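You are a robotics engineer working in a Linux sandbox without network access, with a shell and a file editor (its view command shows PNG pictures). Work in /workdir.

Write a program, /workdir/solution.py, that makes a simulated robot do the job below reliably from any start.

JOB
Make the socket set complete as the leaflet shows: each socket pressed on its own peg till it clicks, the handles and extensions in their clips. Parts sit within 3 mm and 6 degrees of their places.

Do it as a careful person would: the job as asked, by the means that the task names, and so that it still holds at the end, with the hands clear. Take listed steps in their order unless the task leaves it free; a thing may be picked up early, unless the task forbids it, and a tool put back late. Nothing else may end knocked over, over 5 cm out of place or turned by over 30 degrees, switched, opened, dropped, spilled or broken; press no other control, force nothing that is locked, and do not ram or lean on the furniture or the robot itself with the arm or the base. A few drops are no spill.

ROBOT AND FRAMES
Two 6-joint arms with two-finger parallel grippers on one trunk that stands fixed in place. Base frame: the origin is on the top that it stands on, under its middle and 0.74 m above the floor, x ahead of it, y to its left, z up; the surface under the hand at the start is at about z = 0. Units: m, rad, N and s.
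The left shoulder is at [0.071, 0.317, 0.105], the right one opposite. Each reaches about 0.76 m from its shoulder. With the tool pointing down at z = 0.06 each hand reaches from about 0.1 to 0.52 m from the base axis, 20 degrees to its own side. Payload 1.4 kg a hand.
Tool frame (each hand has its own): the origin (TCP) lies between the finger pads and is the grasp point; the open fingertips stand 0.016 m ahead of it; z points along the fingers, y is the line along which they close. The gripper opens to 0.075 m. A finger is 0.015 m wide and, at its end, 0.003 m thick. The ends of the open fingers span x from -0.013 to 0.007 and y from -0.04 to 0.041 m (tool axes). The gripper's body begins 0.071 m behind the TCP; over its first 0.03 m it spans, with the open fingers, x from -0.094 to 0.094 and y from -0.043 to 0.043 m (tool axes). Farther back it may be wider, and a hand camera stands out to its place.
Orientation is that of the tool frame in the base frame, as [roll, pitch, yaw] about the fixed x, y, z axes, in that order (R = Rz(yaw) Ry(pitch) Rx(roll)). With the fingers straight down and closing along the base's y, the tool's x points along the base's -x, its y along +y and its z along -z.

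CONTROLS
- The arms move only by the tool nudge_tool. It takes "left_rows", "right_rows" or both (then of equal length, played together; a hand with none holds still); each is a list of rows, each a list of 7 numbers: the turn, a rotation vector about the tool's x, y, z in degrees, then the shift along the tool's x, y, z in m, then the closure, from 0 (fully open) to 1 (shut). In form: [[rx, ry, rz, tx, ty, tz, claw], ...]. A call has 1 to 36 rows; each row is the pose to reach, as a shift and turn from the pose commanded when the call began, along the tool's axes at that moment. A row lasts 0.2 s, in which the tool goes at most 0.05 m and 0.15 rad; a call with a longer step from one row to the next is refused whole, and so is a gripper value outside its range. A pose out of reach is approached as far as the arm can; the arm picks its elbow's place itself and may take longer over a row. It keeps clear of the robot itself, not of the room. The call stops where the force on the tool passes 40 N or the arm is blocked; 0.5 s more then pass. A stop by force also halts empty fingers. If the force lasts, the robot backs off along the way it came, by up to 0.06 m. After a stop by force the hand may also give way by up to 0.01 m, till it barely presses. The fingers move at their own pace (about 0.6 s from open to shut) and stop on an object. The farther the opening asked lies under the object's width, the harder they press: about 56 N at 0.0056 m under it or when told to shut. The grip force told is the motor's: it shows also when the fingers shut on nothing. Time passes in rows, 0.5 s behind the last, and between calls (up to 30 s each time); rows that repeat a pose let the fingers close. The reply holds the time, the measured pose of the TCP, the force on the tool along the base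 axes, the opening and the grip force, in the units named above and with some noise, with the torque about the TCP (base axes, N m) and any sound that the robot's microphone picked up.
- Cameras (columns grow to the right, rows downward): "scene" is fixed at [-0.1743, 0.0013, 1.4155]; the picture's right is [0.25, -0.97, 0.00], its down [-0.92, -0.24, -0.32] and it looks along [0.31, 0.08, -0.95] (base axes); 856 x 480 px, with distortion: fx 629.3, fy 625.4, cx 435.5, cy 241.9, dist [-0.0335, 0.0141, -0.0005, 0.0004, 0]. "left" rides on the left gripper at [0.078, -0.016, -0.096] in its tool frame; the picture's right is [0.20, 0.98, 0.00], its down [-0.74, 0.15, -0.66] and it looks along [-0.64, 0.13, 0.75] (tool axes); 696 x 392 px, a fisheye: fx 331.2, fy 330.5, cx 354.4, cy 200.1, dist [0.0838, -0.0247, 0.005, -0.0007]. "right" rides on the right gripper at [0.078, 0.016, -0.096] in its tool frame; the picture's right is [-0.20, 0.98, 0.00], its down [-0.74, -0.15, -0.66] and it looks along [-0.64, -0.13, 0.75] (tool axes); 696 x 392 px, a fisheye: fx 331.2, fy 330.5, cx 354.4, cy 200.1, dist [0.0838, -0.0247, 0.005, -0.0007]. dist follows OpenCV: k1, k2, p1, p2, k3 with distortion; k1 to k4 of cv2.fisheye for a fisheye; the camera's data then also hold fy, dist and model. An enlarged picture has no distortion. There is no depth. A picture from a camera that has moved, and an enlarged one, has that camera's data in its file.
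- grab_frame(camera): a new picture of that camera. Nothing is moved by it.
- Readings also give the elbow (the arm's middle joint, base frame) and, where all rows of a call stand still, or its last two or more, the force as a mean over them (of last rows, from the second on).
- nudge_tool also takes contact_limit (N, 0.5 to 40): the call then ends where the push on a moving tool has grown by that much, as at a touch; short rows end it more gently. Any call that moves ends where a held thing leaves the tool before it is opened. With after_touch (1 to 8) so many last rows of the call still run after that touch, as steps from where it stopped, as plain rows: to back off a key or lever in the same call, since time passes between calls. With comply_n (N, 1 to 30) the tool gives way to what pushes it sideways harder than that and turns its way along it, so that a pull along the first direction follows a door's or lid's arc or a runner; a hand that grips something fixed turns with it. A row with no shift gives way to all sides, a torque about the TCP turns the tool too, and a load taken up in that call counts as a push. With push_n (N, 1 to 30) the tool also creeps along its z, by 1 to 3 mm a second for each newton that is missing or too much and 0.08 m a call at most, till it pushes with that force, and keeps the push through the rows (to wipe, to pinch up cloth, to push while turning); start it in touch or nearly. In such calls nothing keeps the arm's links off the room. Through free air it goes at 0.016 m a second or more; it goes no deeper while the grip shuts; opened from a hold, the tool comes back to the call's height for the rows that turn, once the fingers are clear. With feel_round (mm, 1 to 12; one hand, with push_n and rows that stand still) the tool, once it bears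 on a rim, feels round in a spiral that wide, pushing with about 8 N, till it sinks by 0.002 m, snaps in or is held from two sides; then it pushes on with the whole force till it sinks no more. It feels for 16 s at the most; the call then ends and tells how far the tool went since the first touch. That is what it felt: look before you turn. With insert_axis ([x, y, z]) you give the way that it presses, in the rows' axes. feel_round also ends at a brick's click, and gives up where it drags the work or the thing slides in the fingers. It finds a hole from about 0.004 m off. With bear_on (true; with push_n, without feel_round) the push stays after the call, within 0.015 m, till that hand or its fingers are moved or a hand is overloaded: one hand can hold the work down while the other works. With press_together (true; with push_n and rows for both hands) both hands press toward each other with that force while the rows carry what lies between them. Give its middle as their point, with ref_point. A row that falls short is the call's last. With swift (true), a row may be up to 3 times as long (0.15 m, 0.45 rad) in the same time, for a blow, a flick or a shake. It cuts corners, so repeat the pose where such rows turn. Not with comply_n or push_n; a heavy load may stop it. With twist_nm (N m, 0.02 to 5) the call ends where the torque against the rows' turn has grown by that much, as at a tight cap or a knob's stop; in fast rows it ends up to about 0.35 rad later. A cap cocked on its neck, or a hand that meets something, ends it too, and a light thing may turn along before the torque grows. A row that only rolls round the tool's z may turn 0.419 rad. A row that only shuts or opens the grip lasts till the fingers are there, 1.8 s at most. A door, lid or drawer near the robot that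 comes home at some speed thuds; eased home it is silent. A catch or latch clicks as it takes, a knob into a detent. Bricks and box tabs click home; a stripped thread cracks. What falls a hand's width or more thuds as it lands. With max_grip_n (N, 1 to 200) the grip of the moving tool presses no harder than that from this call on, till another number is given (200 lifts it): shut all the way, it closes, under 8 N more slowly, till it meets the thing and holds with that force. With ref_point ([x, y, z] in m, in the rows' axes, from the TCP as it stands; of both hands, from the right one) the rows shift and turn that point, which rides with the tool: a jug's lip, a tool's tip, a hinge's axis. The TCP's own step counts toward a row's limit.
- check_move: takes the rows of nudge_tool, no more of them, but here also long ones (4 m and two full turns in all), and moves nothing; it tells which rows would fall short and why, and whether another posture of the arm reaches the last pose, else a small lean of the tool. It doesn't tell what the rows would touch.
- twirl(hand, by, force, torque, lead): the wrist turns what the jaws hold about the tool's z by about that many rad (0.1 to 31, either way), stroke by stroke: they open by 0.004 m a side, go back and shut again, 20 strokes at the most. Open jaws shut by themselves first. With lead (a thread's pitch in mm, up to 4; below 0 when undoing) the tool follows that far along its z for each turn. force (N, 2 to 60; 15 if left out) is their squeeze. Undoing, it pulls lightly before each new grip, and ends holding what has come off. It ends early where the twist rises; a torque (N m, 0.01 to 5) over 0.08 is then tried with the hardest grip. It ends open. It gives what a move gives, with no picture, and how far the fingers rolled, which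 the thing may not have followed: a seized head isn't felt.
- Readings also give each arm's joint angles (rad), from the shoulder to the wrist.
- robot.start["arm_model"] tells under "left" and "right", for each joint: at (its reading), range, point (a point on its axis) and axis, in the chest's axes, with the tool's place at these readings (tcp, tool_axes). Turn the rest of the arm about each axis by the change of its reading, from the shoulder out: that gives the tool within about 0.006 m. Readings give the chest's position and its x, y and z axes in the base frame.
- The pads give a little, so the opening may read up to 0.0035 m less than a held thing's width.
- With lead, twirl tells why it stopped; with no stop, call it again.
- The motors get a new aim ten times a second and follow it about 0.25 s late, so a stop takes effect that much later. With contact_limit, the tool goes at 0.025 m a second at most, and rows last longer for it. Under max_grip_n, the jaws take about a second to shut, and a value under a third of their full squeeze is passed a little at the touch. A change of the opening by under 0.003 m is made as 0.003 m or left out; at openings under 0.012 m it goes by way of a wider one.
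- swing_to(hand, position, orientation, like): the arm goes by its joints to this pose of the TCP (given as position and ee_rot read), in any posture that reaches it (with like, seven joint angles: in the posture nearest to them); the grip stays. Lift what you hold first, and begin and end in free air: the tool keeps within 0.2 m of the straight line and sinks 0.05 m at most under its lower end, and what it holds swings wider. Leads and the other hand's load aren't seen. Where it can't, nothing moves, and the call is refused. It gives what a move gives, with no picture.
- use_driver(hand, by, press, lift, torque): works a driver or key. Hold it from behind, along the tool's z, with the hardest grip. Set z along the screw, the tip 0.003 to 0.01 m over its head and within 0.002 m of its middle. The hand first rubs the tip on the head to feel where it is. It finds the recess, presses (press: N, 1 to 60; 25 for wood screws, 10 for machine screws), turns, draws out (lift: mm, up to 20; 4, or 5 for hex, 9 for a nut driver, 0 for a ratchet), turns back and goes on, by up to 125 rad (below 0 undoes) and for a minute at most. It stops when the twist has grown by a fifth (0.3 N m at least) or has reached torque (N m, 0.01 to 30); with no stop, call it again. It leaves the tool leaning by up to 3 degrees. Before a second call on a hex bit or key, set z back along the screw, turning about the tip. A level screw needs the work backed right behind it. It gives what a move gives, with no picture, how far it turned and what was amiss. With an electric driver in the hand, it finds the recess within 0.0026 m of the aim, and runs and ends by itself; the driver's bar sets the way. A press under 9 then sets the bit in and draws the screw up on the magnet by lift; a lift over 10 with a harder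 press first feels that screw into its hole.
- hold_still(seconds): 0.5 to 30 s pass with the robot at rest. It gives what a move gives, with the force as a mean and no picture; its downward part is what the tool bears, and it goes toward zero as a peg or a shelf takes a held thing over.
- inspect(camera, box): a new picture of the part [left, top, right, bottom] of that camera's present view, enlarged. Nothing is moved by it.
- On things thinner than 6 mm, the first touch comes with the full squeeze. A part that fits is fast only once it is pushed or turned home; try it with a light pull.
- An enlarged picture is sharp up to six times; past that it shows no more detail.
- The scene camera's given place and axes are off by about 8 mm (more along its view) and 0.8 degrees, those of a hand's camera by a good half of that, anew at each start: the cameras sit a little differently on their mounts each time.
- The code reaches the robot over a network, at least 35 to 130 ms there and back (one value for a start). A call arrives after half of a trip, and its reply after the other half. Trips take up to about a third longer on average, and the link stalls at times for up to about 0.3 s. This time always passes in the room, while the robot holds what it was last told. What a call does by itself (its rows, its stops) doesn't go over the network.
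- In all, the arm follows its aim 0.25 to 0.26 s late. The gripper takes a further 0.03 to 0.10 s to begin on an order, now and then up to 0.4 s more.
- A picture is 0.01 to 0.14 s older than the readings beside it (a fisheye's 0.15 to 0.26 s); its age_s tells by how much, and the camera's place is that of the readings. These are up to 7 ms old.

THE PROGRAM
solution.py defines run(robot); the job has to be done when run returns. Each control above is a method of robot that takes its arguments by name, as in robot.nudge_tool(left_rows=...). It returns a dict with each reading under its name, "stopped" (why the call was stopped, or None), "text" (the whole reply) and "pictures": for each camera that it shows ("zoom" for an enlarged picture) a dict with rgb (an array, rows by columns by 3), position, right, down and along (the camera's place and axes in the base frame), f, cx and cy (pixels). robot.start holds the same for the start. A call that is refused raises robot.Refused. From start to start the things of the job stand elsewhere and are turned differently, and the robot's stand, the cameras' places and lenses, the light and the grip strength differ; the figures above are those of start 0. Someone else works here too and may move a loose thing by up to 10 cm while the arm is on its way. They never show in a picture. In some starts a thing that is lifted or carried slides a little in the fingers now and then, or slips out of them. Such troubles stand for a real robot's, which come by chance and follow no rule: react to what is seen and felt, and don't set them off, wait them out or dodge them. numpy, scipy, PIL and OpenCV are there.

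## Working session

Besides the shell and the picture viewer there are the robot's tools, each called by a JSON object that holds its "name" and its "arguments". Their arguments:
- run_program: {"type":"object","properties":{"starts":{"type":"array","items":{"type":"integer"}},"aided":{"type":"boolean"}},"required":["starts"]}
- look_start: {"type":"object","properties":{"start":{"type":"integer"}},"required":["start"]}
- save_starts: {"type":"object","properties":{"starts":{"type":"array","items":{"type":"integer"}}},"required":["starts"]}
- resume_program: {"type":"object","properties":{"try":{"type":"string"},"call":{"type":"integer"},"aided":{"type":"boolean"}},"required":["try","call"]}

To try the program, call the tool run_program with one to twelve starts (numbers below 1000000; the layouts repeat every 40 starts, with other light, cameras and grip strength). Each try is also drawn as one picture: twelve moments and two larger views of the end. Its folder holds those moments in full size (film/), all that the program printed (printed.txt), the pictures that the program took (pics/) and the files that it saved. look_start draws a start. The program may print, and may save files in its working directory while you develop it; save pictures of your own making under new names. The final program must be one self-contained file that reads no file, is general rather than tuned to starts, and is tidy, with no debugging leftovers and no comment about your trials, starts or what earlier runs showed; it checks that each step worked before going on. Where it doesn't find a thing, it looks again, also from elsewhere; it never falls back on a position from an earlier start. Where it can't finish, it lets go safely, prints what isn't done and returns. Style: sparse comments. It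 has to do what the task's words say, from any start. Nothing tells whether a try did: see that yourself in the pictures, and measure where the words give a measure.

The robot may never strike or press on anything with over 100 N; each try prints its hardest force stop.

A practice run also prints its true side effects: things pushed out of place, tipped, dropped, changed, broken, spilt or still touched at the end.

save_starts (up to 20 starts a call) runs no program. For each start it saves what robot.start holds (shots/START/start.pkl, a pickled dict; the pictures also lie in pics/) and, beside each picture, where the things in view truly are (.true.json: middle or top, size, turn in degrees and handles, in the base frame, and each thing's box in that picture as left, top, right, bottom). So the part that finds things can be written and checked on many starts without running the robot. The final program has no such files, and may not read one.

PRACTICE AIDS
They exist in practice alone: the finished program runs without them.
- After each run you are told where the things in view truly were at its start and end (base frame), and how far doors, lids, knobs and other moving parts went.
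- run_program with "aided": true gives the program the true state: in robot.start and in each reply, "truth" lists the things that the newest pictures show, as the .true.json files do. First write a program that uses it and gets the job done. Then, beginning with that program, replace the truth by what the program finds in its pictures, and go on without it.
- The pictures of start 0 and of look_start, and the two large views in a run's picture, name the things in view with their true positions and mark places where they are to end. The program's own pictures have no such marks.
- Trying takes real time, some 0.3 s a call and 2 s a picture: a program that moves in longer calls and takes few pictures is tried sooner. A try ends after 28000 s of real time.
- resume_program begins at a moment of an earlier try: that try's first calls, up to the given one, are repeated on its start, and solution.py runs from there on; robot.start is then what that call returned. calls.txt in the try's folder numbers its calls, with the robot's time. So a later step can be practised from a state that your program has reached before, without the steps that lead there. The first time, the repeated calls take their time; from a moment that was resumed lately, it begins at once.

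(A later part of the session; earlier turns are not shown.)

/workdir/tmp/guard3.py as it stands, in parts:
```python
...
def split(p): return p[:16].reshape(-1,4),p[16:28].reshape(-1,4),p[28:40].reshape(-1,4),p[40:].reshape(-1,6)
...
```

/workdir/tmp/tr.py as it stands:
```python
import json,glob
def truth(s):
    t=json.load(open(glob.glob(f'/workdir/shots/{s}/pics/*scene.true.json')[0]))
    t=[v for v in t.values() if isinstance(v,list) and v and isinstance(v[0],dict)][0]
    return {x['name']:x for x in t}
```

View /workdir/tmp/a.png

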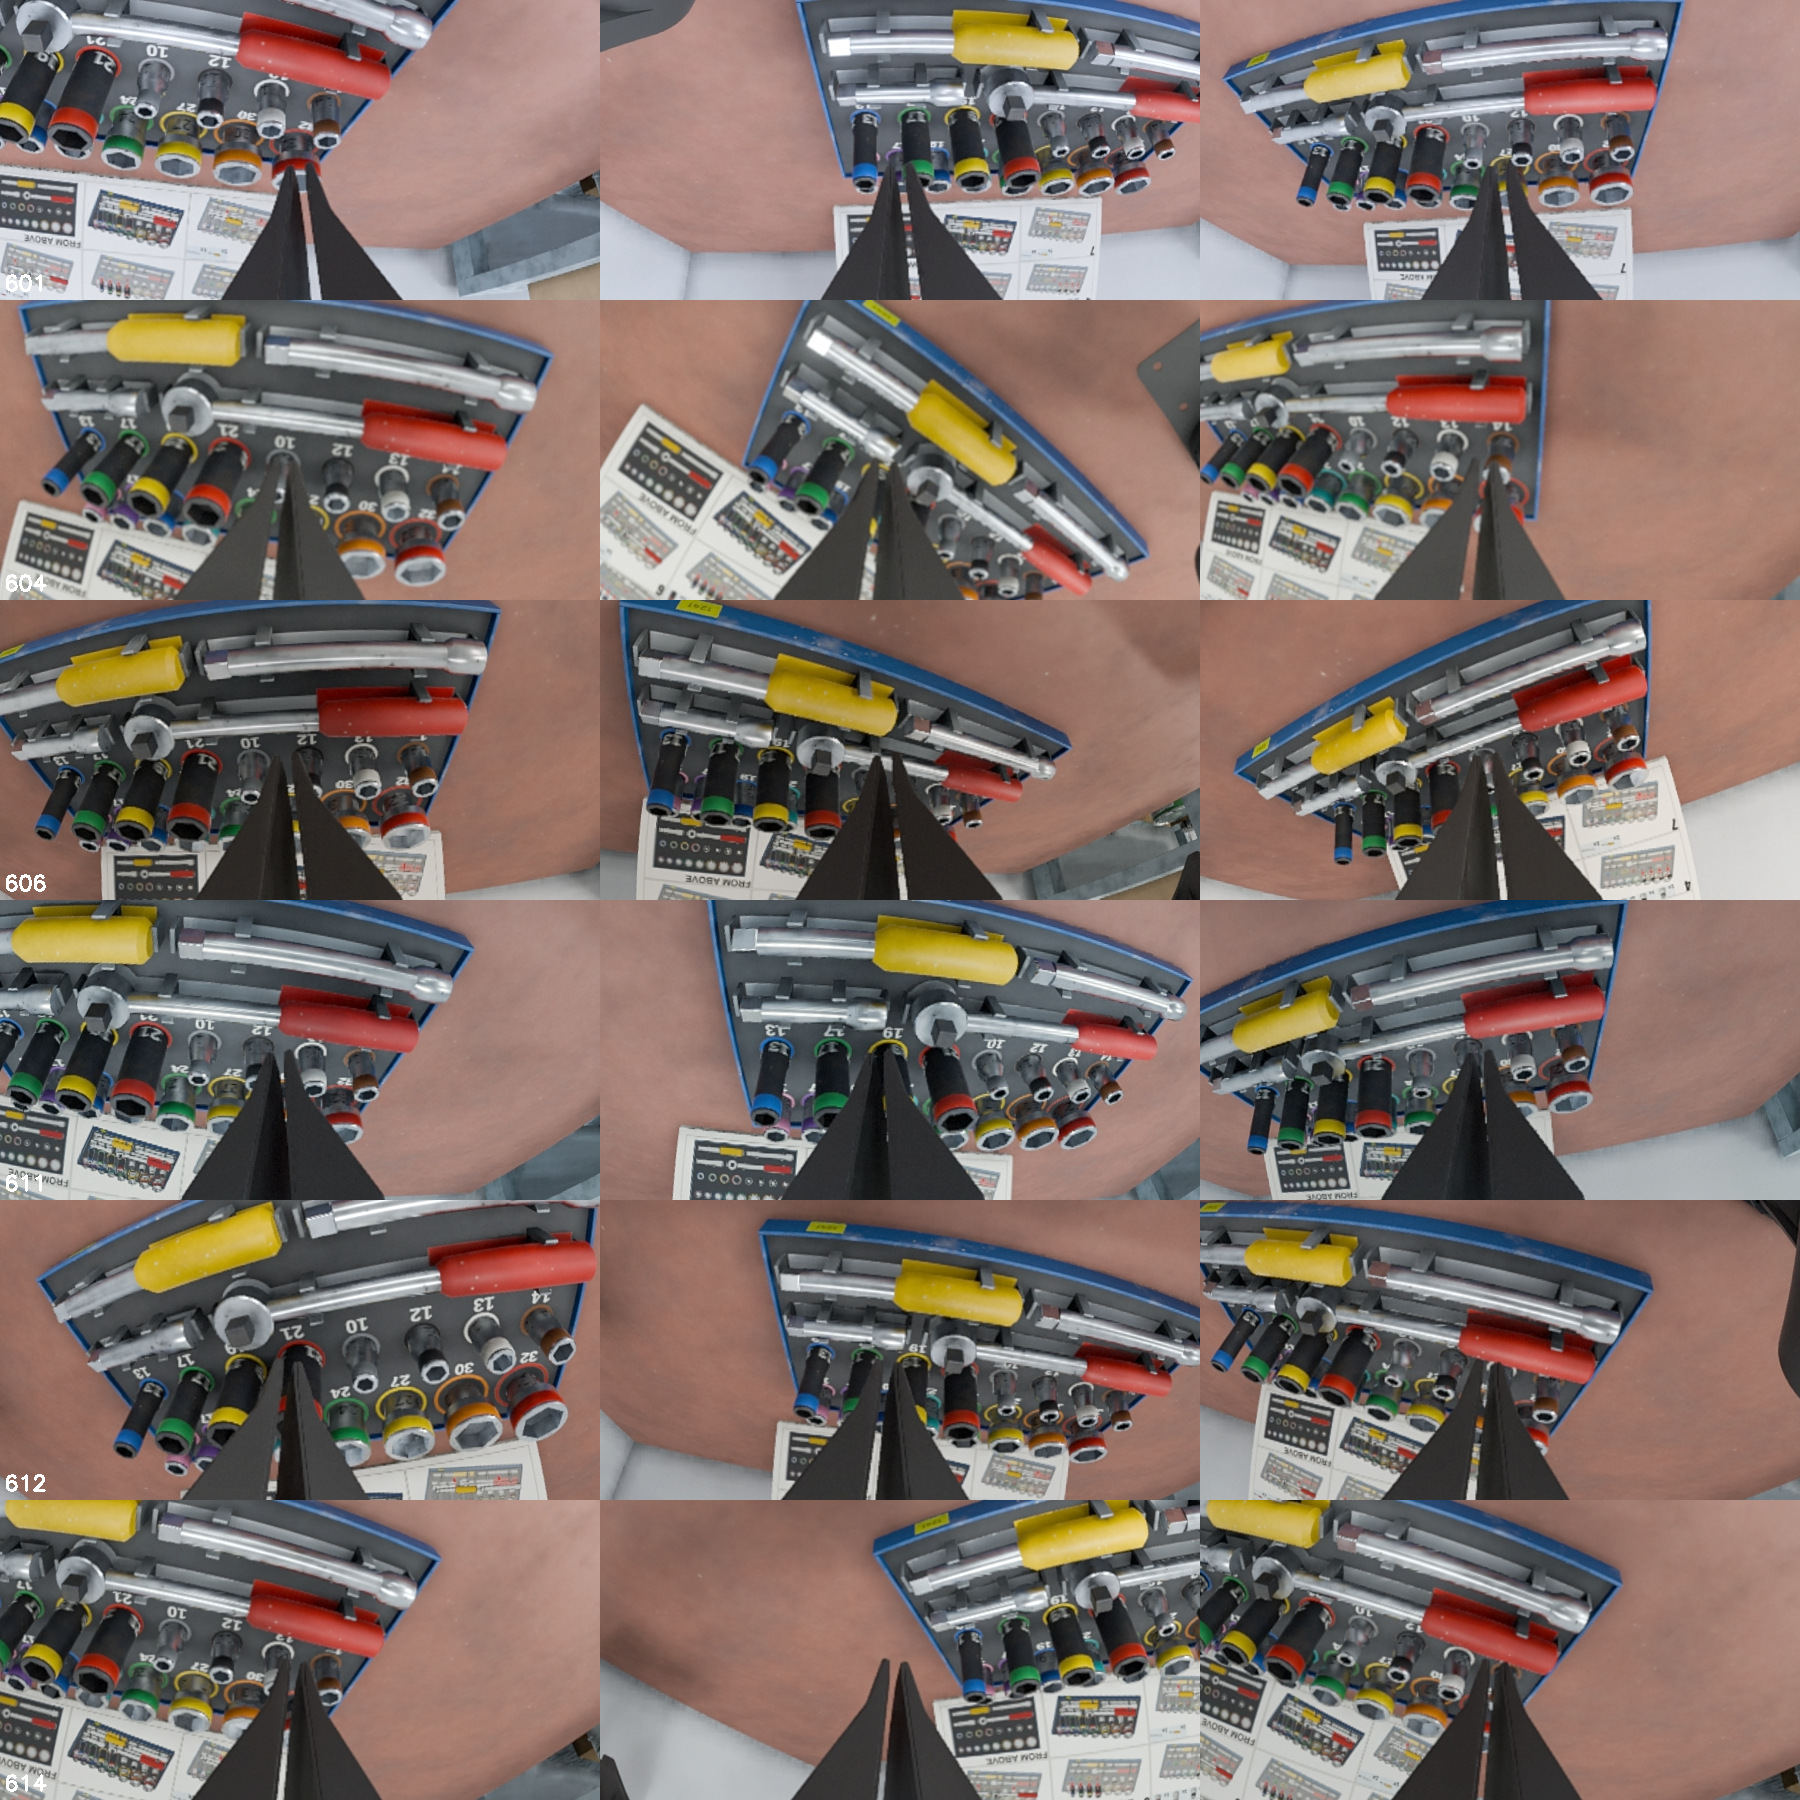

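```bash
cd /workdir && python - <<'P'
import cv2,glob,numpy as np
rows=[]
for s in (601,612):
    L=[l.split() for l in open(f'/workdir/runs/067_start{s}/calls.txt')]
    k=''.join({'nudge_tool':'n','grab_frame':'g','swing_to':'S','inspect':'I'}[l[3]] for l in L)
    z=k.index('I');idx=[i+1 for i in range(90,z) if k[i:i+5]=='gnnnn']
    fs={int(f.split('/')[-1].split('_')[0]):f for f in glob.glob(f'runs/067_start{s}/pics/*.png')}
    print(s,idx,sorted(fs)[:8])
    gs=[i+1 for i in range(len(k)) if k[i] in 'gI'];keys=sorted(x for x in fs if x>0)
    for i in idx[-9:]:
        f=fs[i] if keys[:3]==gs[:3] else fs[keys[gs.index(i)]]
        im=np.uint8(255*(cv2.imread(f)/255)**.75)[40:340,150:570].copy();cv2.putText(im,f'{s} {i}',(4,290),0,.7,(255,255,255),2);rows.append(im)
while len(rows)%4: rows.append(0*rows[0])
cv2.imwrite('tmp/a.png',np.vstack([np.hstack(rows[i:i+4]) for i in range(0,len(rows),4)]))
P
```

```text
601 [122, 154, 205, 242, 278, 312, 343, 380] [0, 7, 11, 16, 18, 21, 23, 26]
612 [117, 128, 157, 186, 219, 252, 280, 309] [0, 8, 12, 16, 18, 21, 23, 26]
```

View /workdir/tmp/a.png

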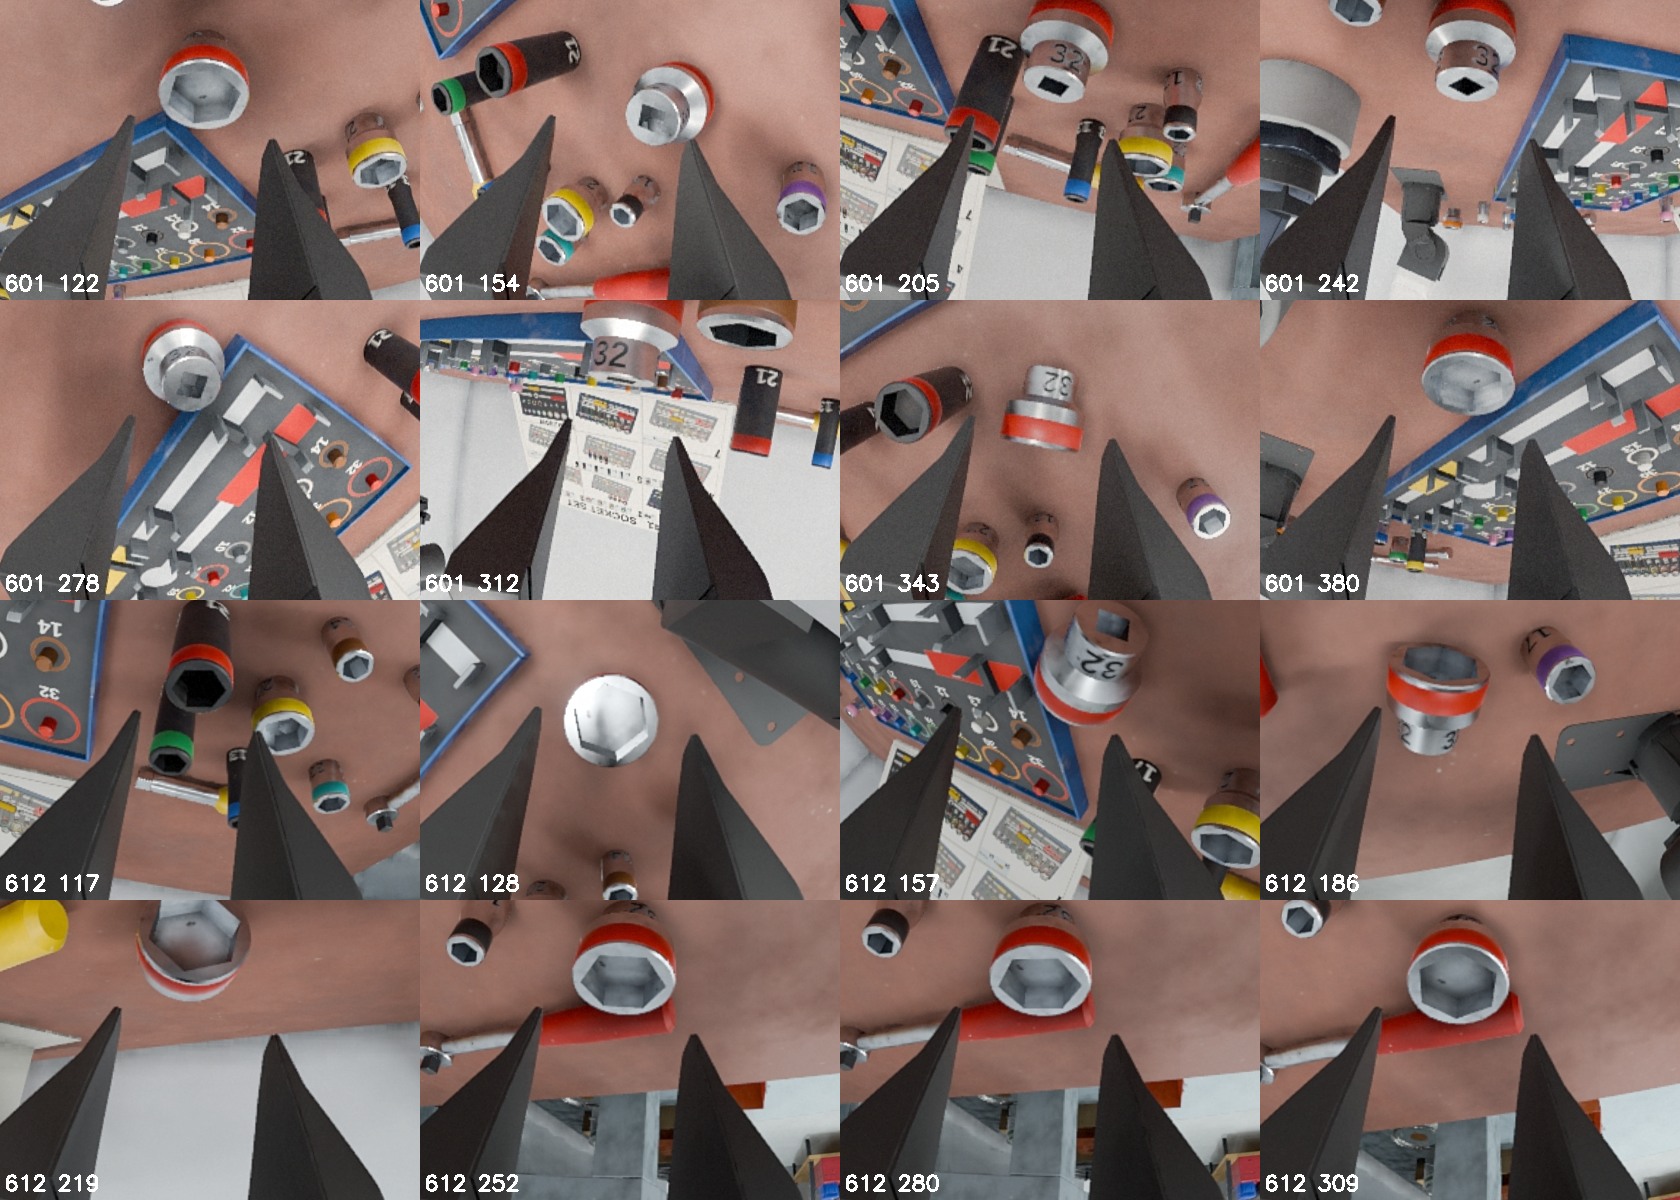

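{"name": "run_program", "arguments": {"starts": [656,658,661,663,665,666]}}

```text
start 656: the program ran to its end; ended at 1639 s after 807 calls; force stops 0; side effects: none; picture: runs/068_start656/film.png
truly, at the start (base frame, m): socket holder middle [0.266, -0.219, 0.018], turned -93.0 degrees; ratchet handle middle [0.378, 0.259, 0.017], turned 20.0 degrees; short extension middle [0.349, -0.538, 0.01], turned -102.0 degrees; long extension middle [0.201, -0.646, 0.009], turned 0.0 degrees; spinner handle middle [0.41, 0.107, 0.013], turned -89.0 degrees; red-banded socket middle [0.201, 0.034, 0.021], turned -85.0 degrees; orange-banded socket middle [0.123, -0.591, 0.021], turned -5.0 degrees; yellow-banded socket middle [0.276, 0.103, 0.021], turned 78.0 degrees; green-banded socket middle [0.412, -0.54, 0.021], turned 44.0 degrees; teal-banded socket middle [0.343, 0.164, 0.019], turned -120.0 degrees; blue-banded socket middle [0.095, -0.429, 0.019], turned -116.0 degrees; purple-banded socket middle [0.16, 0.105, 0.019], turned -45.0 degrees; pink-banded socket middle [0.34, -0.453, 0.019], turned -177.0 degrees; brown-banded socket middle [0.12, 0.041, 0.019], turned -36.0 degrees; white-banded socket middle [0.252, -0.52, 0.019], turned -30.0 degrees; black-banded socket middle [0.277, 0.161, 0.019], turned 143.0 degrees
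truly, at the end (base frame, m): socket holder middle [0.266, -0.219, 0.018], turned -93.0 degrees; ratchet handle middle [0.23, -0.161, 0.036], turned -93.0 degrees; short extension middle [0.222, -0.34, 0.031], turned -92.0 degrees; long extension middle [0.186, -0.126, 0.031], turned -93.0 degrees; spinner handle middle [0.179, -0.302, 0.031], turned -92.0 degrees; red-banded socket middle [0.351, -0.072, 0.033], turned -76.0 degrees; orange-banded socket middle [0.349, -0.126, 0.033], turned 136.0 degrees; yellow-banded socket middle [0.346, -0.177, 0.033], turned 75.0 degrees; green-banded socket middle [0.344, -0.223, 0.033], turned 131.0 degrees; teal-banded socket middle [0.342, -0.266, 0.031], turned 128.0 degrees; blue-banded socket middle [0.34, -0.306, 0.031], turned -128.0 degrees; purple-banded socket middle [0.339, -0.343, 0.031], turned 174.0 degrees; pink-banded socket middle [0.337, -0.377, 0.031], turned 130.0 degrees; brown-banded socket middle [0.287, -0.068, 0.031], turned -68.0 degrees; white-banded socket middle [0.285, -0.111, 0.031], turned 48.0 degrees; black-banded socket middle [0.283, -0.155, 0.031], turned 88.0 degrees
Setback: the teal socket slipped out of the right hand.
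Setback: the teal socket slipped out of the left hand.
Setback: the teal socket slipped out of the left hand.
Setback: the spinner handle slipped out of the left hand.
Setback: the spinner handle slipped out of the left hand.
The set is complete.

start 658: the program ran to its end; ended at 1515 s after 806 calls; force stops 0; side effects: none; picture: runs/068_start658/film.png
truly, at the start (base frame, m): socket holder middle [0.289, 0.184, 0.018], turned -99.0 degrees; ratchet handle middle [0.281, 0.671, 0.017], turned -11.0 degrees; short extension middle [0.365, -0.179, 0.01], turned -84.0 degrees; long extension middle [0.199, -0.261, 0.009], turned -2.0 degrees; spinner handle middle [0.432, 0.512, 0.013], turned -96.0 degrees; red-banded socket middle [0.154, 0.427, 0.021], turned -91.0 degrees; orange-banded socket middle [0.143, -0.193, 0.021], turned 8.0 degrees; yellow-banded socket middle [0.294, 0.487, 0.021], turned 66.0 degrees; green-banded socket middle [0.288, -0.134, 0.021], turned 71.0 degrees; teal-banded socket middle [0.367, 0.556, 0.019], turned -137.0 degrees; blue-banded socket middle [0.2, -0.065, 0.019], turned -76.0 degrees; purple-banded socket middle [0.087, 0.446, 0.019], turned -42.0 degrees; pink-banded socket middle [0.331, -0.058, 0.019], turned 175.0 degrees; brown-banded socket middle [0.197, 0.52, 0.019], turned -49.0 degrees; white-banded socket middle [0.109, -0.015, 0.019], turned -56.0 degrees; black-banded socket middle [0.227, 0.436, 0.019], turned 123.0 degrees
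truly, at the end (base frame, m): socket holder middle [0.289, 0.184, 0.018], turned -99.0 degrees; ratchet handle middle [0.259, 0.246, 0.036], turned -99.0 degrees; short extension middle [0.232, 0.068, 0.031], turned -99.0 degrees; long extension middle [0.221, 0.286, 0.031], turned -99.0 degrees; spinner handle middle [0.193, 0.112, 0.031], turned -99.0 degrees; red-banded socket middle [0.39, 0.32, 0.033], turned -160.0 degrees; orange-banded socket middle [0.382, 0.267, 0.034], turned 138.0 degrees; yellow-banded socket middle [0.373, 0.217, 0.033], turned -44.0 degrees; green-banded socket middle [0.366, 0.171, 0.033], turned 53.0 degrees; teal-banded socket middle [0.359, 0.128, 0.031], turned 115.0 degrees; blue-banded socket middle [0.352, 0.089, 0.031], turned -64.0 degrees; purple-banded socket middle [0.346, 0.053, 0.031], turned 146.0 degrees; pink-banded socket middle [0.341, 0.019, 0.031], turned 145.0 degrees; brown-banded socket middle [0.327, 0.332, 0.031], turned -89.0 degrees; white-banded socket middle [0.32, 0.289, 0.031], turned 15.0 degrees; black-banded socket middle [0.313, 0.246, 0.031], turned 89.0 degrees
Setback: the black socket slipped out of the left hand.
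Setback: the grey socket slipped out of the left hand.
Setback: the grey socket is no longer where it was.
The set is complete.

start 661: the program ran to its end; ended at 1299 s after 723 calls; force stops 0; side effects: none; picture: runs/068_start661/film.png
truly, at the start (base frame, m): socket holder middle [0.296, -0.114, 0.018], turned -91.0 degrees; ratchet handle middle [0.455, 0.35, 0.017], turned 14.0 degrees; short extension middle [0.42, -0.467, 0.01], turned -106.0 degrees; long extension middle [0.405, -0.56, 0.009], turned 5.0 degrees; spinner handle middle [0.491, 0.2, 0.013], turned -103.0 degrees; red-banded socket middle [0.173, 0.127, 0.021], turned -114.0 degrees; orange-banded socket middle [0.103, -0.471, 0.021], turned -44.0 degrees; yellow-banded socket middle [0.285, 0.186, 0.021], turned 70.0 degrees; green-banded socket middle [0.287, -0.436, 0.021], turned 73.0 degrees; teal-banded socket middle [0.352, 0.263, 0.019], turned -116.0 degrees; blue-banded socket middle [0.238, -0.352, 0.019], turned -79.0 degrees; purple-banded socket middle [0.236, 0.25, 0.019], turned 10.0 degrees; pink-banded socket middle [0.442, -0.315, 0.019], turned -179.0 degrees; brown-banded socket middle [0.206, 0.19, 0.019], turned -25.0 degrees; white-banded socket middle [0.138, -0.289, 0.019], turned -53.0 degrees; black-banded socket middle [0.285, 0.293, 0.019], turned 125.0 degrees
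truly, at the end (base frame, m): socket holder middle [0.296, -0.114, 0.018], turned -91.0 degrees; ratchet handle middle [0.259, -0.058, 0.036], turned -92.0 degrees; short extension middle [0.255, -0.237, 0.031], turned -92.0 degrees; long extension middle [0.214, -0.025, 0.031], turned -91.0 degrees; spinner handle middle [0.211, -0.199, 0.031], turned -92.0 degrees; red-banded socket middle [0.378, 0.034, 0.033], turned -100.0 degrees; orange-banded socket middle [0.377, -0.019, 0.033], turned 111.0 degrees; yellow-banded socket middle [0.376, -0.07, 0.033], turned 24.0 degrees; green-banded socket middle [0.374, -0.117, 0.033], turned 167.0 degrees; teal-banded socket middle [0.373, -0.16, 0.031], turned 161.0 degrees; blue-banded socket middle [0.372, -0.2, 0.031], turned 25.0 degrees; purple-banded socket middle [0.371, -0.237, 0.031], turned -178.0 degrees; pink-banded socket middle [0.371, -0.271, 0.031], turned 120.0 degrees; brown-banded socket middle [0.314, 0.037, 0.031], turned -40.0 degrees; white-banded socket middle [0.138, -0.289, 0.019], turned -53.0 degrees; black-banded socket middle [0.312, -0.05, 0.031], turned 70.0 degrees
Setback: the right arm stopped: short of its aim.
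Setback: the spinner handle slipped out of the left hand.
Setback: the long extension slipped out of the right hand.
Setback: the right arm stopped: stopped in row 18 (right hand): the arm was blocked (arm near the robot's body); the commanded pose is now the measured one.
Setback: the right arm stopped: short of its aim.
Not done: white socket.

start 663: the program ran to its end; ended at 1074 s after 552 calls; force stops 0; side effects: none; picture: runs/068_start663/film.png
truly, at the start (base frame, m): socket holder middle [0.288, -0.271, 0.018], turned -83.0 degrees; ratchet handle middle [0.307, 0.209, 0.017], turned -1.0 degrees; short extension middle [0.351, -0.54, 0.01], turned -98.0 degrees; long extension middle [0.301, -0.72, 0.009], turned -30.0 degrees; spinner handle middle [0.461, 0.022, 0.013], turned -111.0 degrees; red-banded socket middle [0.077, -0.099, 0.021], turned -67.0 degrees; orange-banded socket middle [0.101, -0.657, 0.021], turned -25.0 degrees; yellow-banded socket middle [0.224, 0.04, 0.021], turned 68.0 degrees; green-banded socket middle [0.112, -0.457, 0.021], turned 60.0 degrees; teal-banded socket middle [0.294, 0.114, 0.019], turned -158.0 degrees; blue-banded socket middle [0.043, -0.459, 0.019], turned -60.0 degrees; purple-banded socket middle [0.109, 0.058, 0.019], turned -27.0 degrees; pink-banded socket middle [0.298, -0.503, 0.019], turned 150.0 degrees; brown-banded socket middle [0.156, 0.05, 0.019], turned -71.0 degrees; white-banded socket middle [0.094, -0.518, 0.019], turned -40.0 degrees; black-banded socket middle [0.155, 0.139, 0.019], turned 106.0 degrees
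truly, at the end (base frame, m): socket holder middle [0.288, -0.271, 0.018], turned -83.0 degrees; ratchet handle middle [0.242, -0.22, 0.036], turned -82.0 degrees; short extension middle [0.267, -0.398, 0.031], turned -82.0 degrees; long extension middle [0.193, -0.193, 0.031], turned -83.0 degrees; spinner handle middle [0.216, -0.368, 0.031], turned -83.0 degrees; red-banded socket middle [0.346, -0.111, 0.033], turned -120.0 degrees; orange-banded socket middle [0.353, -0.165, 0.033], turned 142.0 degrees; yellow-banded socket middle [0.36, -0.215, 0.033], turned 74.0 degrees; green-banded socket middle [0.365, -0.261, 0.033], turned 97.0 degrees; teal-banded socket middle [0.371, -0.304, 0.031], turned 97.0 degrees; blue-banded socket middle [0.376, -0.344, 0.031], turned 7.0 degrees; purple-banded socket middle [0.381, -0.38, 0.031], turned -161.0 degrees; pink-banded socket middle [0.386, -0.414, 0.031], turned 136.0 degrees; brown-banded socket middle [0.282, -0.119, 0.031], turned -105.0 degrees; white-banded socket middle [0.288, -0.162, 0.031], turned 73.0 degrees; black-banded socket middle [0.294, -0.205, 0.031], turned 51.0 degrees
The set is complete.

start 665: the program ran to its end; ended at 1056 s after 563 calls; force stops 0; side effects: none; picture: runs/068_start665/film.png
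truly, at the start (base frame, m): socket holder middle [0.361, -0.21, 0.018], turned -87.0 degrees; ratchet handle middle [0.37, 0.265, 0.017], turned 7.0 degrees; short extension middle [0.438, -0.54, 0.01], turned -66.0 degrees; long extension middle [0.408, -0.651, 0.009], turned 4.0 degrees; spinner handle middle [0.432, 0.083, 0.013], turned -83.0 degrees; red-banded socket middle [0.117, -0.037, 0.021], turned -85.0 degrees; orange-banded socket middle [0.146, -0.557, 0.021], turned -41.0 degrees; yellow-banded socket middle [0.153, 0.049, 0.021], turned 98.0 degrees; green-banded socket middle [0.161, -0.485, 0.021], turned 42.0 degrees; teal-banded socket middle [0.365, 0.177, 0.019], turned -124.0 degrees; blue-banded socket middle [0.169, -0.408, 0.019], turned -85.0 degrees; purple-banded socket middle [0.133, 0.13, 0.019], turned 14.0 degrees; pink-banded socket middle [0.444, -0.459, 0.019], turned 133.0 degrees; brown-banded socket middle [0.221, 0.1, 0.019], turned -30.0 degrees; white-banded socket middle [0.339, -0.53, 0.019], turned -73.0 degrees; black-banded socket middle [0.181, 0.165, 0.019], turned 74.0 degrees
truly, at the end (base frame, m): socket holder middle [0.361, -0.21, 0.018], turned -87.0 degrees; ratchet handle middle [0.319, -0.156, 0.036], turned -87.0 degrees; short extension middle [0.329, -0.336, 0.031], turned -87.0 degrees; long extension middle [0.272, -0.126, 0.031], turned -86.0 degrees; spinner handle middle [0.282, -0.302, 0.031], turned -87.0 degrees; red-banded socket middle [0.43, -0.055, 0.033], turned -123.0 degrees; orange-banded socket middle [0.433, -0.109, 0.033], turned 99.0 degrees; yellow-banded socket middle [0.436, -0.16, 0.033], turned 89.0 degrees; green-banded socket middle [0.438, -0.206, 0.033], turned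 171.0 degrees; teal-banded socket middle [0.441, -0.25, 0.031], turned -132.0 degrees; blue-banded socket middle [0.443, -0.29, 0.031], turned -63.0 degrees; purple-banded socket middle [0.445, -0.326, 0.031], turned -145.0 degrees; pink-banded socket middle [0.447, -0.36, 0.031], turned 84.0 degrees; brown-banded socket middle [0.365, -0.058, 0.031], turned -28.0 degrees; white-banded socket middle [0.368, -0.101, 0.031], turned -2.0 degrees; black-banded socket middle [0.371, -0.144, 0.031], turned 26.0 degrees
The set is complete.

start 666: the program ran to its end; ended at 1052 s after 551 calls; force stops 1, the hardest at 40 N; side effects: none; picture: runs/068_start666/film.png
truly, at the start (base frame, m): socket holder middle [0.284, -0.208, 0.018], turned -91.0 degrees; ratchet handle middle [0.367, 0.264, 0.017], turned -3.0 degrees; short extension middle [0.469, -0.544, 0.01], turned -115.0 degrees; long extension middle [0.212, -0.684, 0.009], turned -22.0 degrees; spinner handle middle [0.47, 0.107, 0.013], turned -87.0 degrees; red-banded socket middle [0.087, -0.048, 0.021], turned -120.0 degrees; orange-banded socket middle [0.096, -0.493, 0.021], turned -18.0 degrees; yellow-banded socket middle [0.195, 0.033, 0.021], turned 76.0 degrees; green-banded socket middle [0.292, -0.511, 0.021], turned 77.0 degrees; teal-banded socket middle [0.407, 0.089, 0.019], turned -155.0 degrees; blue-banded socket middle [0.207, -0.467, 0.019], turned -84.0 degrees; purple-banded socket middle [0.106, 0.054, 0.019], turned 9.0 degrees; pink-banded socket middle [0.383, -0.49, 0.019], turned 143.0 degrees; brown-banded socket middle [0.309, 0.11, 0.019], turned -29.0 degrees; white-banded socket middle [0.2, -0.516, 0.019], turned -32.0 degrees; black-banded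 socket middle [0.166, 0.11, 0.019], turned 147.0 degrees
truly, at the end (base frame, m): socket holder middle [0.284, -0.208, 0.018], turned -91.0 degrees; ratchet handle middle [0.246, -0.151, 0.036], turned -91.0 degrees; short extension middle [0.244, -0.332, 0.031], turned -91.0 degrees; long extension middle [0.202, -0.117, 0.031], turned -91.0 degrees; spinner handle middle [0.199, -0.294, 0.031], turned -91.0 degrees; red-banded socket middle [0.364, -0.059, 0.033], turned -171.0 degrees; orange-banded socket middle [0.363, -0.113, 0.033], turned 125.0 degrees; yellow-banded socket middle [0.362, -0.163, 0.033], turned 68.0 degrees; green-banded socket middle [0.362, -0.21, 0.033], turned 179.0 degrees; teal-banded socket middle [0.361, -0.253, 0.031], turned -132.0 degrees; blue-banded socket middle [0.36, -0.293, 0.031], turned -81.0 degrees; purple-banded socket middle [0.36, -0.33, 0.031], turned -147.0 degrees; pink-banded socket middle [0.359, -0.364, 0.031], turned 95.0 degrees; brown-banded socket middle [0.3, -0.056, 0.031], turned -46.0 degrees; white-banded socket middle [0.299, -0.1, 0.031], turned 58.0 degrees; black-banded socket middle [0.299, -0.143, 0.031], turned 138.0 degrees
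The set is complete.
```

```bash
cd /workdir && cat dev/data.py && ls shots | head -80 | tr '\n' ' ' && python - <<'P'
L=[l.split() for l in open('/workdir/runs/068_start661/calls.txt')]
print(''.join({'nudge_tool':'n','grab_frame':'g','swing_to':'S','inspect':'I'}[l[3]] if int(l[0])%20 else '|'+l[0]+'|' for l in L))
P
```

```text
import sys;sys.path[:0]=['/workdir/dev','/workdir/tmp']
from mock import *
import cv2
def views(M,run):
    D=pickle.load(open(f'/workdir/runs/{run}/log.pkl','rb'));out=[]
    for v in D['views']:
        w=M.View.__new__(M.View);w.lens=v['lens'];w.rgb=v['rgb'];w.size=np.array(w.rgb.shape[1::-1]);w.pose=v['pose'];w.tool=v['tool'];w.hand=v['hand'];w.joints=v['joints'];out.append(w)
    n=int(run.split('start')[1])%40;T=truth(n);H=T['socket holder']
    Ht=M.shift(np.array(H['centre'])*[1,1,0])@M.about(M.Z,H['yaw']*M.DEG);G=D['holder']@M.inv(Ht)
    return out,D,G,T
RUNS=['013_start3','015_start55','015_start105']+[f'016_start{n}' for n in(40,52,73,69,62,46)]
def coded(M,run):
    V,D,G,T=views(M,run)
    for h in('left','right'):
        vs=[v for v in V if v.hand==h];g=M.white_balance(vs[:10],D['holder'])
        for v in vs: v.codes=M.colour_codes(v,g,M.hand_cover(v,0.005));v.gain=g
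    return V,D,G,T
def true_pose(M,p,G,T):
    t=T.get(p.name) or T.get(p.name.replace(' socket','-banded socket'))
    if t is None: return None
    P=G@M.shift(np.r_[t['centre'][:2],0])@M.about(M.Z,t['yaw']*M.DEG)
    return P if isinstance(p,M.Socket) else P@M.shift([-p.length/2,0,0])@p.rest
0 1 10 11 12 13 14 15 16 17 18 19 2 20 200 201 202 203 204 205 206 207 208 209 21 210 211 212 213 214 215 216 217 218 219 22 23 24 25 26 27 28 29 3 30 31 32 33 34 35 36 37 38 39 4 5 6 7 8 86 9 SnSnngnngnngngngngn|20|ngngngngngnngngngng|40|gngngngngngngngngng|60|gngngngngngngngngng|80|gngngngngngnSngngng|100|gngngngngngngnngnnn|120|nIngnnnnnnnnnnSngnn|140|nnIngnnnnnnnnSngnnn|160|nIngnnnnnnnnnnnSngn|180|nnnIngnnnnnnnSngnnn|200|nIngnnnnnnnnnnIngnn|220|nnIngnnnnnnnnnSngnn|240|nnIngnnnnnnnnnnnnSn|260|nnnnnnnnnnnnSngnnnn|280|IngnnnnnnngnnnnnIng|300|nnnnnnnnSngnnnnnIng|320|nnnnnnnnSngnnnnnnnn|340|nnnSngnnnnnnIngnnnn|360|nnSngnnnnnIngnnnnnn|380|nnnnngnnnnnnIngnnnn|400|nngnnnnnIngnnnnnnng|420|nnnnIngnnnnnnngnnnn|440|nIngnnnnnnnngnnnnnn|460|nnnnnnnnnngnSngnnnn|480|ngnnnnnnnnnnnngngnn|500|nnnnnSngngngngnSngn|520|ngngngngngngngngngn|540|nnnnnnnnnnSngnnnnnn|560|nnnnnnnnnngngnnnnnn|580|ngngngngngngngngngn|600|ngngngngngngnnnnnnn|620|nnngnnnnnnngnnnnnnn|640|nnSngnSngngnnnnnnnn|660|ngngnnSnnnSngngnnnn|680|nnngngngngngnnnnnnn|700|gngngngngnnnnnnnngn|720|ngn
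```

```bash
cd /workdir && cat dev/dbg.py dev/x1.py dev/x10.py; sed -n 40,117p src/a_geom.py
```

```text
import pickle,time,traceback,os,re
def report(trouble): pass
LOG=[];NOTES=open('notes.txt','w');CALLS=[0]
def note(*a,show=False):
    s=' '.join(x if isinstance(x,str) else str(np.round(np.asarray(x,float),2 if np.ndim(x)==0 else 1).tolist()) for x in a)
    NOTES.write(f'{CALLS[0]} {s}\n');NOTES.flush()
    if show: print(s)
class Counted:
    def __init__(s,r): s._r=r
    def __getattr__(s,k):
        v=getattr(s._r,k)
        if k in('start','Refused'): return v
        def f(**kw):
            CALLS[0]+=1
            if CALLS[0]>1600: raise KeyboardInterrupt('call cap')
            r=v(**kw)
            t=r['text'];heard=[l for l in t.split('\n') if not re.match('(left_|right_|time|chest|truth|\\s*$)',l) and 'head pan' not in l and 'stops so far' not in l and 'joints allow' not in l]
            if 'truth' in r: TRUTH[:]=r['truth']
            if heard and k not in('grab_frame','inspect'): note('    TEXT',k,' | '.join(heard)[:600])
            return r
        return f
_look=Arm.look
def _l(self,box=None):
    v=_look(self,box);flush()
    LOG.append(dict(call=CALLS[0],hand=self.hand,png=cv2.imencode('.png',v.rgb)[1],lens=v.lens,pose=v.pose,tool=v.tool,joints=v.joints,gain=v.gain,opening=v.opening,
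        truth=list(TRUTH),held=self.held and self.held.name,hold=self.hold,zoom=box is not None,holder=JOB[0].world.holder if JOB else None,parts={p.name:(p.pose,p.seated) for p in JOB[0].world.parts} if JOB else None))
    return v
Arm.look=_l
JOB=[];TRUTH=[];MOVES=[]
_send=Arm.send
def _s(self,aims,opening=None):
    a0,q0=self.aim.copy(),self.joints
    try: _send(self,aims,opening)
    finally: MOVES.append(dict(call=CALLS[0],hand=self.hand,a0=a0,q0=q0,a=self.aim.copy(),q=self.joints,F=self.reading('ft_force'),M=self.reading('ft_torque'),held=self.held and self.held.name,hold=self.hold,base=self.read_base,edges=self.edges.copy(),sag=self.sag(self.joints)))
Arm.send=_s
def checkpoint(job,name):
    r=job.robot;job.robot=None
    st=dict(arms=[{k:v for k,v in a.__dict__.items() if k not in('robot','reply','lens','held')}|dict(lens=dict(a.lens.__dict__,rgb=None),held=a.held and a.held.name) for a in job.arms],
        world={k:v for k,v in job.world.__dict__.items() if k not in('arms','parts')},parts={p.name:(p.pose,p.seated) for p in job.world.parts},calls=CALLS[0])
    job.robot=r;pickle.dump(st,open(f'ck_{CALLS[0]}.pkl','wb'));note('CHECKPOINT',name,str(CALLS[0]))
def restore(robot,path):
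    st=pickle.load(open(path,'rb'));job=Job.__new__(Job);job.robot=robot;job.arms=[];job.rng=np.random.default_rng(1);job.views=[]
    for d in st['arms']:
        a=Arm.__new__(Arm);a.__dict__.update(d);l=View.__new__(View);l.__dict__.update(d['lens']);a.lens=l;a.aim_known=False;a.__dict__.setdefault('edges',np.array([-Arm.FRICTION,Arm.FRICTION]));a.robot=robot;a.reply=robot.start;job.arms.append(a)
    job.world=World(job.arms);job.world.__dict__.update(st['world']);CALLS[0]=st['calls']
    for p in job.world.parts:
        p.pose,p.seated=st['parts'][p.name]
        for a in job.arms:
            if a.held==p.name: a.held=p
    JOB[:]=[job];return job
def flush():
    with open('log.pkl','ab') as f:
        while LOG: pickle.dump([LOG.pop(0)],f)
def save():
    import resource;flush();pickle.dump(MOVES,open('moves.pkl','wb'));note('RSS',resource.getrusage(0).ru_maxrss/1e3)

def true_of(part):
    return next((t for t in TRUTH if t['name'] in(part.name,part.name.replace(' socket','-banded socket'))),None)
def compare(job,part,pose):
    t=true_of(part);H=next((t for t in TRUTH if 'holder' in t['name']),None)
    if H: compare.H=shift(np.array(H['centre'])*[1,1,0])@about(Z,H['yaw']*DEG)
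    c=Z*part.length/2;mine=at(inv(job.world.holder)@pose,c)-at(part.home,c)
    if t and hasattr(compare,'H'): note('   VS est',mine/MM,'true',(at(inv(compare.H),t['centre'])-at(part.home,c))/MM,'tilt',t['tilt'],'yaw',t['yaw'])
    else: note('   VS est',mine/MM)
def state(job,arm,tag):
    part=arm.held;T=inv(job.world.holder)@arm.pose@arm.hold
    note('   '+tag,(T-part.home)[:3,3]/MM,T[2,2]/DEG,T[1,2]/DEG)
_run=run;_init=Job.__init__
def _i(self,robot): _init(self,robot);JOB[:]=[self]
Job.__init__=_i
def run(robot):
    t=time.time()
    try: _run(Counted(robot))
    except BaseException: print(traceback.format_exc()[-420:])
    save();print('real',round(time.time()-t),'calls',CALLS[0])
CASES={'419':('060_start419',612,'teal socket',[.4935,.217,.0157]),'408':('060_start408',1089,'deep yellow socket',[.376,-.3107,.026])}
def run(robot):
    t=time.time();robot=Counted(robot)
    try:
        d,call,name,seen=CASES['419' if robot.start['time']<2000 else '408']
        job=restore(robot,f'/workdir/runs/{d}/ck_{call}.pkl');w=job.world;CALLS[0]=0
        part=next(p for p in w.parts if p.name==name);part.pose,part.seated,part.last_seen=None,False,np.array(seen)
        was=[p for p in w.parts if p.seated]
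        for _ in range(2):
            for p in [part]+was:
                if not p.seated: p.missing=False;job.put_home(p)
        job.withdraw()
        print([p.name for p in [part]+was if not p.seated])
    except Exception: print(traceback.format_exc()[-420:])
    save();print('real',round(time.time()-t),'calls',CALLS[0])
    T = shift(0 * v)
    T[..., :3, :3] = Rotation.from_rotvec(v.reshape(-1, 3)).as_matrix().reshape(v.shape + (3,))
    return T


def about(axis, angle):
    return turn(np.multiply.outer(angle, axis))


def untwist(v):
    return shift(v[..., :3]) @ turn(v[..., 3:])


def twist(T):
    v = Rotation.from_matrix(T[..., :3, :3].reshape(-1, 3, 3)).as_rotvec()
    return np.concatenate([T[..., :3, 3], v.reshape(T.shape[:-2] + (3,))], -1)


def apply(T, points):
    return np.asarray(points, float) @ T[..., :3, :3].swapaxes(-1, -2) + T[..., None, :3, 3]


def at(T, point):
    return (T[..., :3, :3] @ np.asarray(point, float)[..., None])[..., 0] + T[..., :3, 3]


def unit(v):
    return v / (norm(v, axis=-1, keepdims=True) + 1e-12)


def grid(*axes):
    return np.stack(np.meshgrid(*axes, indexing='ij'), -1).reshape(-1, len(axes))


def downward(p, yaw, tilt):
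    """Tool pose at p with the fingers down, tilted towards the heading yaw."""
    return shift(p) @ about(Z, yaw) @ about(Y, np.pi - tilt)


LINKS = np.array([[0, 0, 0], [0.02, 0, 0], [0, 0, 0.264], [-0.06, 0, 0.245], [0, 0, 0.074], [0, 0, 0]])
AXES = (Z, Y, Y, Y, X, Z)
WRIST_TO_TCP = np.array([0.044, 0, 0.1663])
LOWEST = np.array([-2.583, -1.536, 0.44, -1.536, -1.536, -2.059])
HIGHEST = np.array([2.583, 2.059, 3.054, 1.536, 1.536, 2.059])


def joint_frames(q):
    frames = [np.eye(4)]
    for j in range(6):
        frames.append(frames[-1] @ shift(LINKS[j]) @ about(AXES[j], q[..., j]))
    return frames[1:] + [frames[-1] @ shift(WRIST_TO_TCP)]


def forward(q):
    return joint_frames(q)[-1]


def inverse(T):
    """Joint angles for tool poses in the arm's own frame; beyond their range where out of reach."""
    wrist = at(T, -WRIST_TO_TCP)
    q1 = np.arctan2(wrist[..., 1], wrist[..., 0])
    M = about(Z, -q1) @ T
    pitch = np.arctan2(M[..., 0, 2], M[..., 2, 2]) % (2 * np.pi)
    x = norm(wrist[..., :2], axis=-1) - LINKS[1, 0] - LINKS[4, 2] * np.sin(pitch)
    z = wrist[..., 2] - LINKS[4, 2] * np.cos(pitch)
    upper, fore = norm(LINKS[2:4], axis=1)
    cosine = (x * x + z * z - upper ** 2 - fore ** 2) / (2 * upper * fore)
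    bend = np.arccos(np.clip(cosine, -1, 1))
    q2 = np.arctan2(x, z) - np.arctan2(fore * np.sin(bend), upper + fore * np.cos(bend))
    q3 = bend + np.arctan2(-LINKS[3, 0], LINKS[3, 2])
    q5 = -np.arcsin(np.clip(M[..., 1, 2], -1, 1))
    return np.stack([q1, q2, q3, pitch - q2 - q3, q5, np.arctan2(M[..., 1, 0], M[..., 1, 1])], -1)


def joint_room(q):
    return np.minimum(q - LOWEST, HIGHEST - q).min(-1)
```

{"name": "save_starts", "arguments": {"starts": [661]}}

```text
shots/661: start.pkl, pics/000_scene.true.json, pics/000_right.true.json, pics/000_left.true.json
```

```bash
cd /workdir && cat tmp/mock.py 2>/dev/null || cat dev/mock.py; python - <<'P'
import cv2,glob,numpy as np,json
s=661
L=[l.split() for l in open(f'/workdir/runs/068_start{s}/calls.txt')]
k=''.join({'nudge_tool':'n','grab_frame':'g','swing_to':'S','inspect':'I'}[l[3]] for l in L)
fs={int(f.split('/')[-1].split('_')[0]):f for f in glob.glob(f'runs/068_start{s}/pics/*.png')}
gs=[i+1 for i in range(len(k)) if k[i] in 'gI'];keys=sorted(x for x in fs if x>0);print(len(gs),len(keys))
rows=[]
for i in [g for g in gs if 240<g<360 or 640<g<690]:
    f=fs[keys[gs.index(i)]]
    if 'zoom' in f: continue
    im=cv2.resize(np.uint8(255*(cv2.imread(f)/255)**.75),(435,245),interpolation=cv2.INTER_AREA);cv2.putText(im,f'{i} '+f.split('/')[-1][:-4],(4,238),0,.6,(255,255,255),2);rows.append(im)
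while len(rows)%4: rows.append(0*rows[0])
cv2.imwrite('tmp/a.png',np.vstack([np.hstack(rows[i:i+4]) for i in range(0,len(rows),4)]))
print([(l[0],l[1]) for l in L[255:277]]);print([(l[0],l[1]) for l in L[660:676]])
P
```

```text
import sys,pickle,glob,time,copy;sys.path[:0]=['/workdir/tmp']
from tr import truth
def load(extra=''):
    ns={};src=''.join(open(f).read() for f in sorted(glob.glob('/workdir/src/*.py')))+extra
    open('/workdir/tmp/_all.py','w').write(src);import importlib,_all;return importlib.reload(_all)
import numpy as np
from scipy.spatial.transform import Rotation
class Robot:
    class Refused(Exception): pass
    def __init__(s,M,n):
        s.M=M;s.start=pickle.load(open(f'/workdir/shots/{n%40}/start.pkl','rb'));s.truth=truth(n%40);s.calls=0;s.rows=0
        s.arms={h:M.Arm(s,h) for h in('left','right')};s.cmd={h:a.read_pose() for h,a in s.arms.items()}
        s.q={h:a.joints for h,a in s.arms.items()};s.width={h:0.075 for h in s.arms};s.trace=[];s.grip={h:0 for h in s.arms}
    def T(s,h): return s.arms[h].read_base@s.M.forward(s.q[h])
    def reply(s):
        r=dict(stopped=None,text='',time=s.rows*0.2);s.calls+=1
        for h in s.arms:
            T=s.T(h);r[h+'_position']=T[:3,3].tolist();r[h+'_ee_rot']=Rotation.from_matrix(T[:3,:3]).as_euler('xyz').tolist()
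            r[h+'_joint angles']=[0]*7;r[h+'_gripper_width']=max(s.width[h],s.grip[h]);r[h+'_ft_force']=[0,0,0]
        return r
    def to(s,h,T):
        M=s.M;q=M.inverse(M.inv(s.arms[h].read_base)@T);assert M.joint_room(q)>-1e-3,('short',q)
        F=M.Arm.FRICTION;s.q[h]=np.clip(s.q[h],q-F,q+F);s.cmd[h]=T;s.trace.append((h,s.q[h]))
    def nudge_tool(s,left_rows=None,right_rows=None,**kw):
        h='left' if left_rows else 'right';rows=np.array(left_rows or right_rows);M=s.M;T0=s.cmd[h];assert len(rows)<=36
        for r in rows:
            T=T0@M.shift(r[3:6])@M.turn(r[:3]*M.DEG);d=M.twist(M.inv(s.cmd[h])@T)
            assert M.norm(d[:3])<=0.05 and M.norm(d[3:])<=0.15 and 0<=r[6]<=1,(d,r)
            s.to(h,T);s.width[h]=(1-r[6])*0.075;s.rows+=1
        return s.reply()
    def swing_to(s,hand,position,orientation,like=None):
        T=s.M.shift(position);T[:3,:3]=Rotation.from_euler('xyz',orientation).as_matrix();s.to(hand,T);return s.reply()
    def pic(s,camera):
        p=dict(s.start['pictures'][camera])
        if camera!='scene':
            T=s.T(camera)@s.arms[camera].read_mount;p.update(position=T[:3,3],right=T[:3,0],down=T[:3,1],along=T[:3,2])
        return p
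    def grab_frame(s,camera): s.calls+=1;return dict(pictures={camera:s.pic(camera)})
    def inspect(s,camera,box): s.calls+=1;return dict(pictures={'zoom':s.pic(camera)})
    def holder(s):
        H=s.truth['socket holder'];return s.M.shift(np.array(H['centre'])*[1,1,0])@s.M.about(s.M.Z,H['yaw']*s.M.DEG)
169 169
[('256', '447.9'), ('257', '453.9'), ('258', '454.7'), ('259', '456.6'), ('260', '456.7'), ('261', '458.2'), ('262', '459.4'), ('263', '460.5'), ('264', '461.7'), ('265', '463.0'), ('266', '464.6'), ('267', '469.8'), ('268', '471.4'), ('269', '472.5'), ('270', '473.9'), ('271', '475.4'), ('272', '480.8'), ('273', '481.6'), ('274', '485.6'), ('275', '485.6'), ('276', '487.2'), ('277', '488.4')]
[('661', '1177.1'), ('662', '1177.1'), ('663', '1181.1'), ('664', '1181.2'), ('665', '1187.3'), ('666', '1188.7'), ('667', '1191.6'), ('668', '1193.7'), ('669', '1194.8'), ('670', '1196.1'), ('671', '1199.6'), ('672', '1201.9'), ('673', '1202.0'), ('674', '1206.8'), ('675', '1206.8'), ('676', '1208.2')]
```

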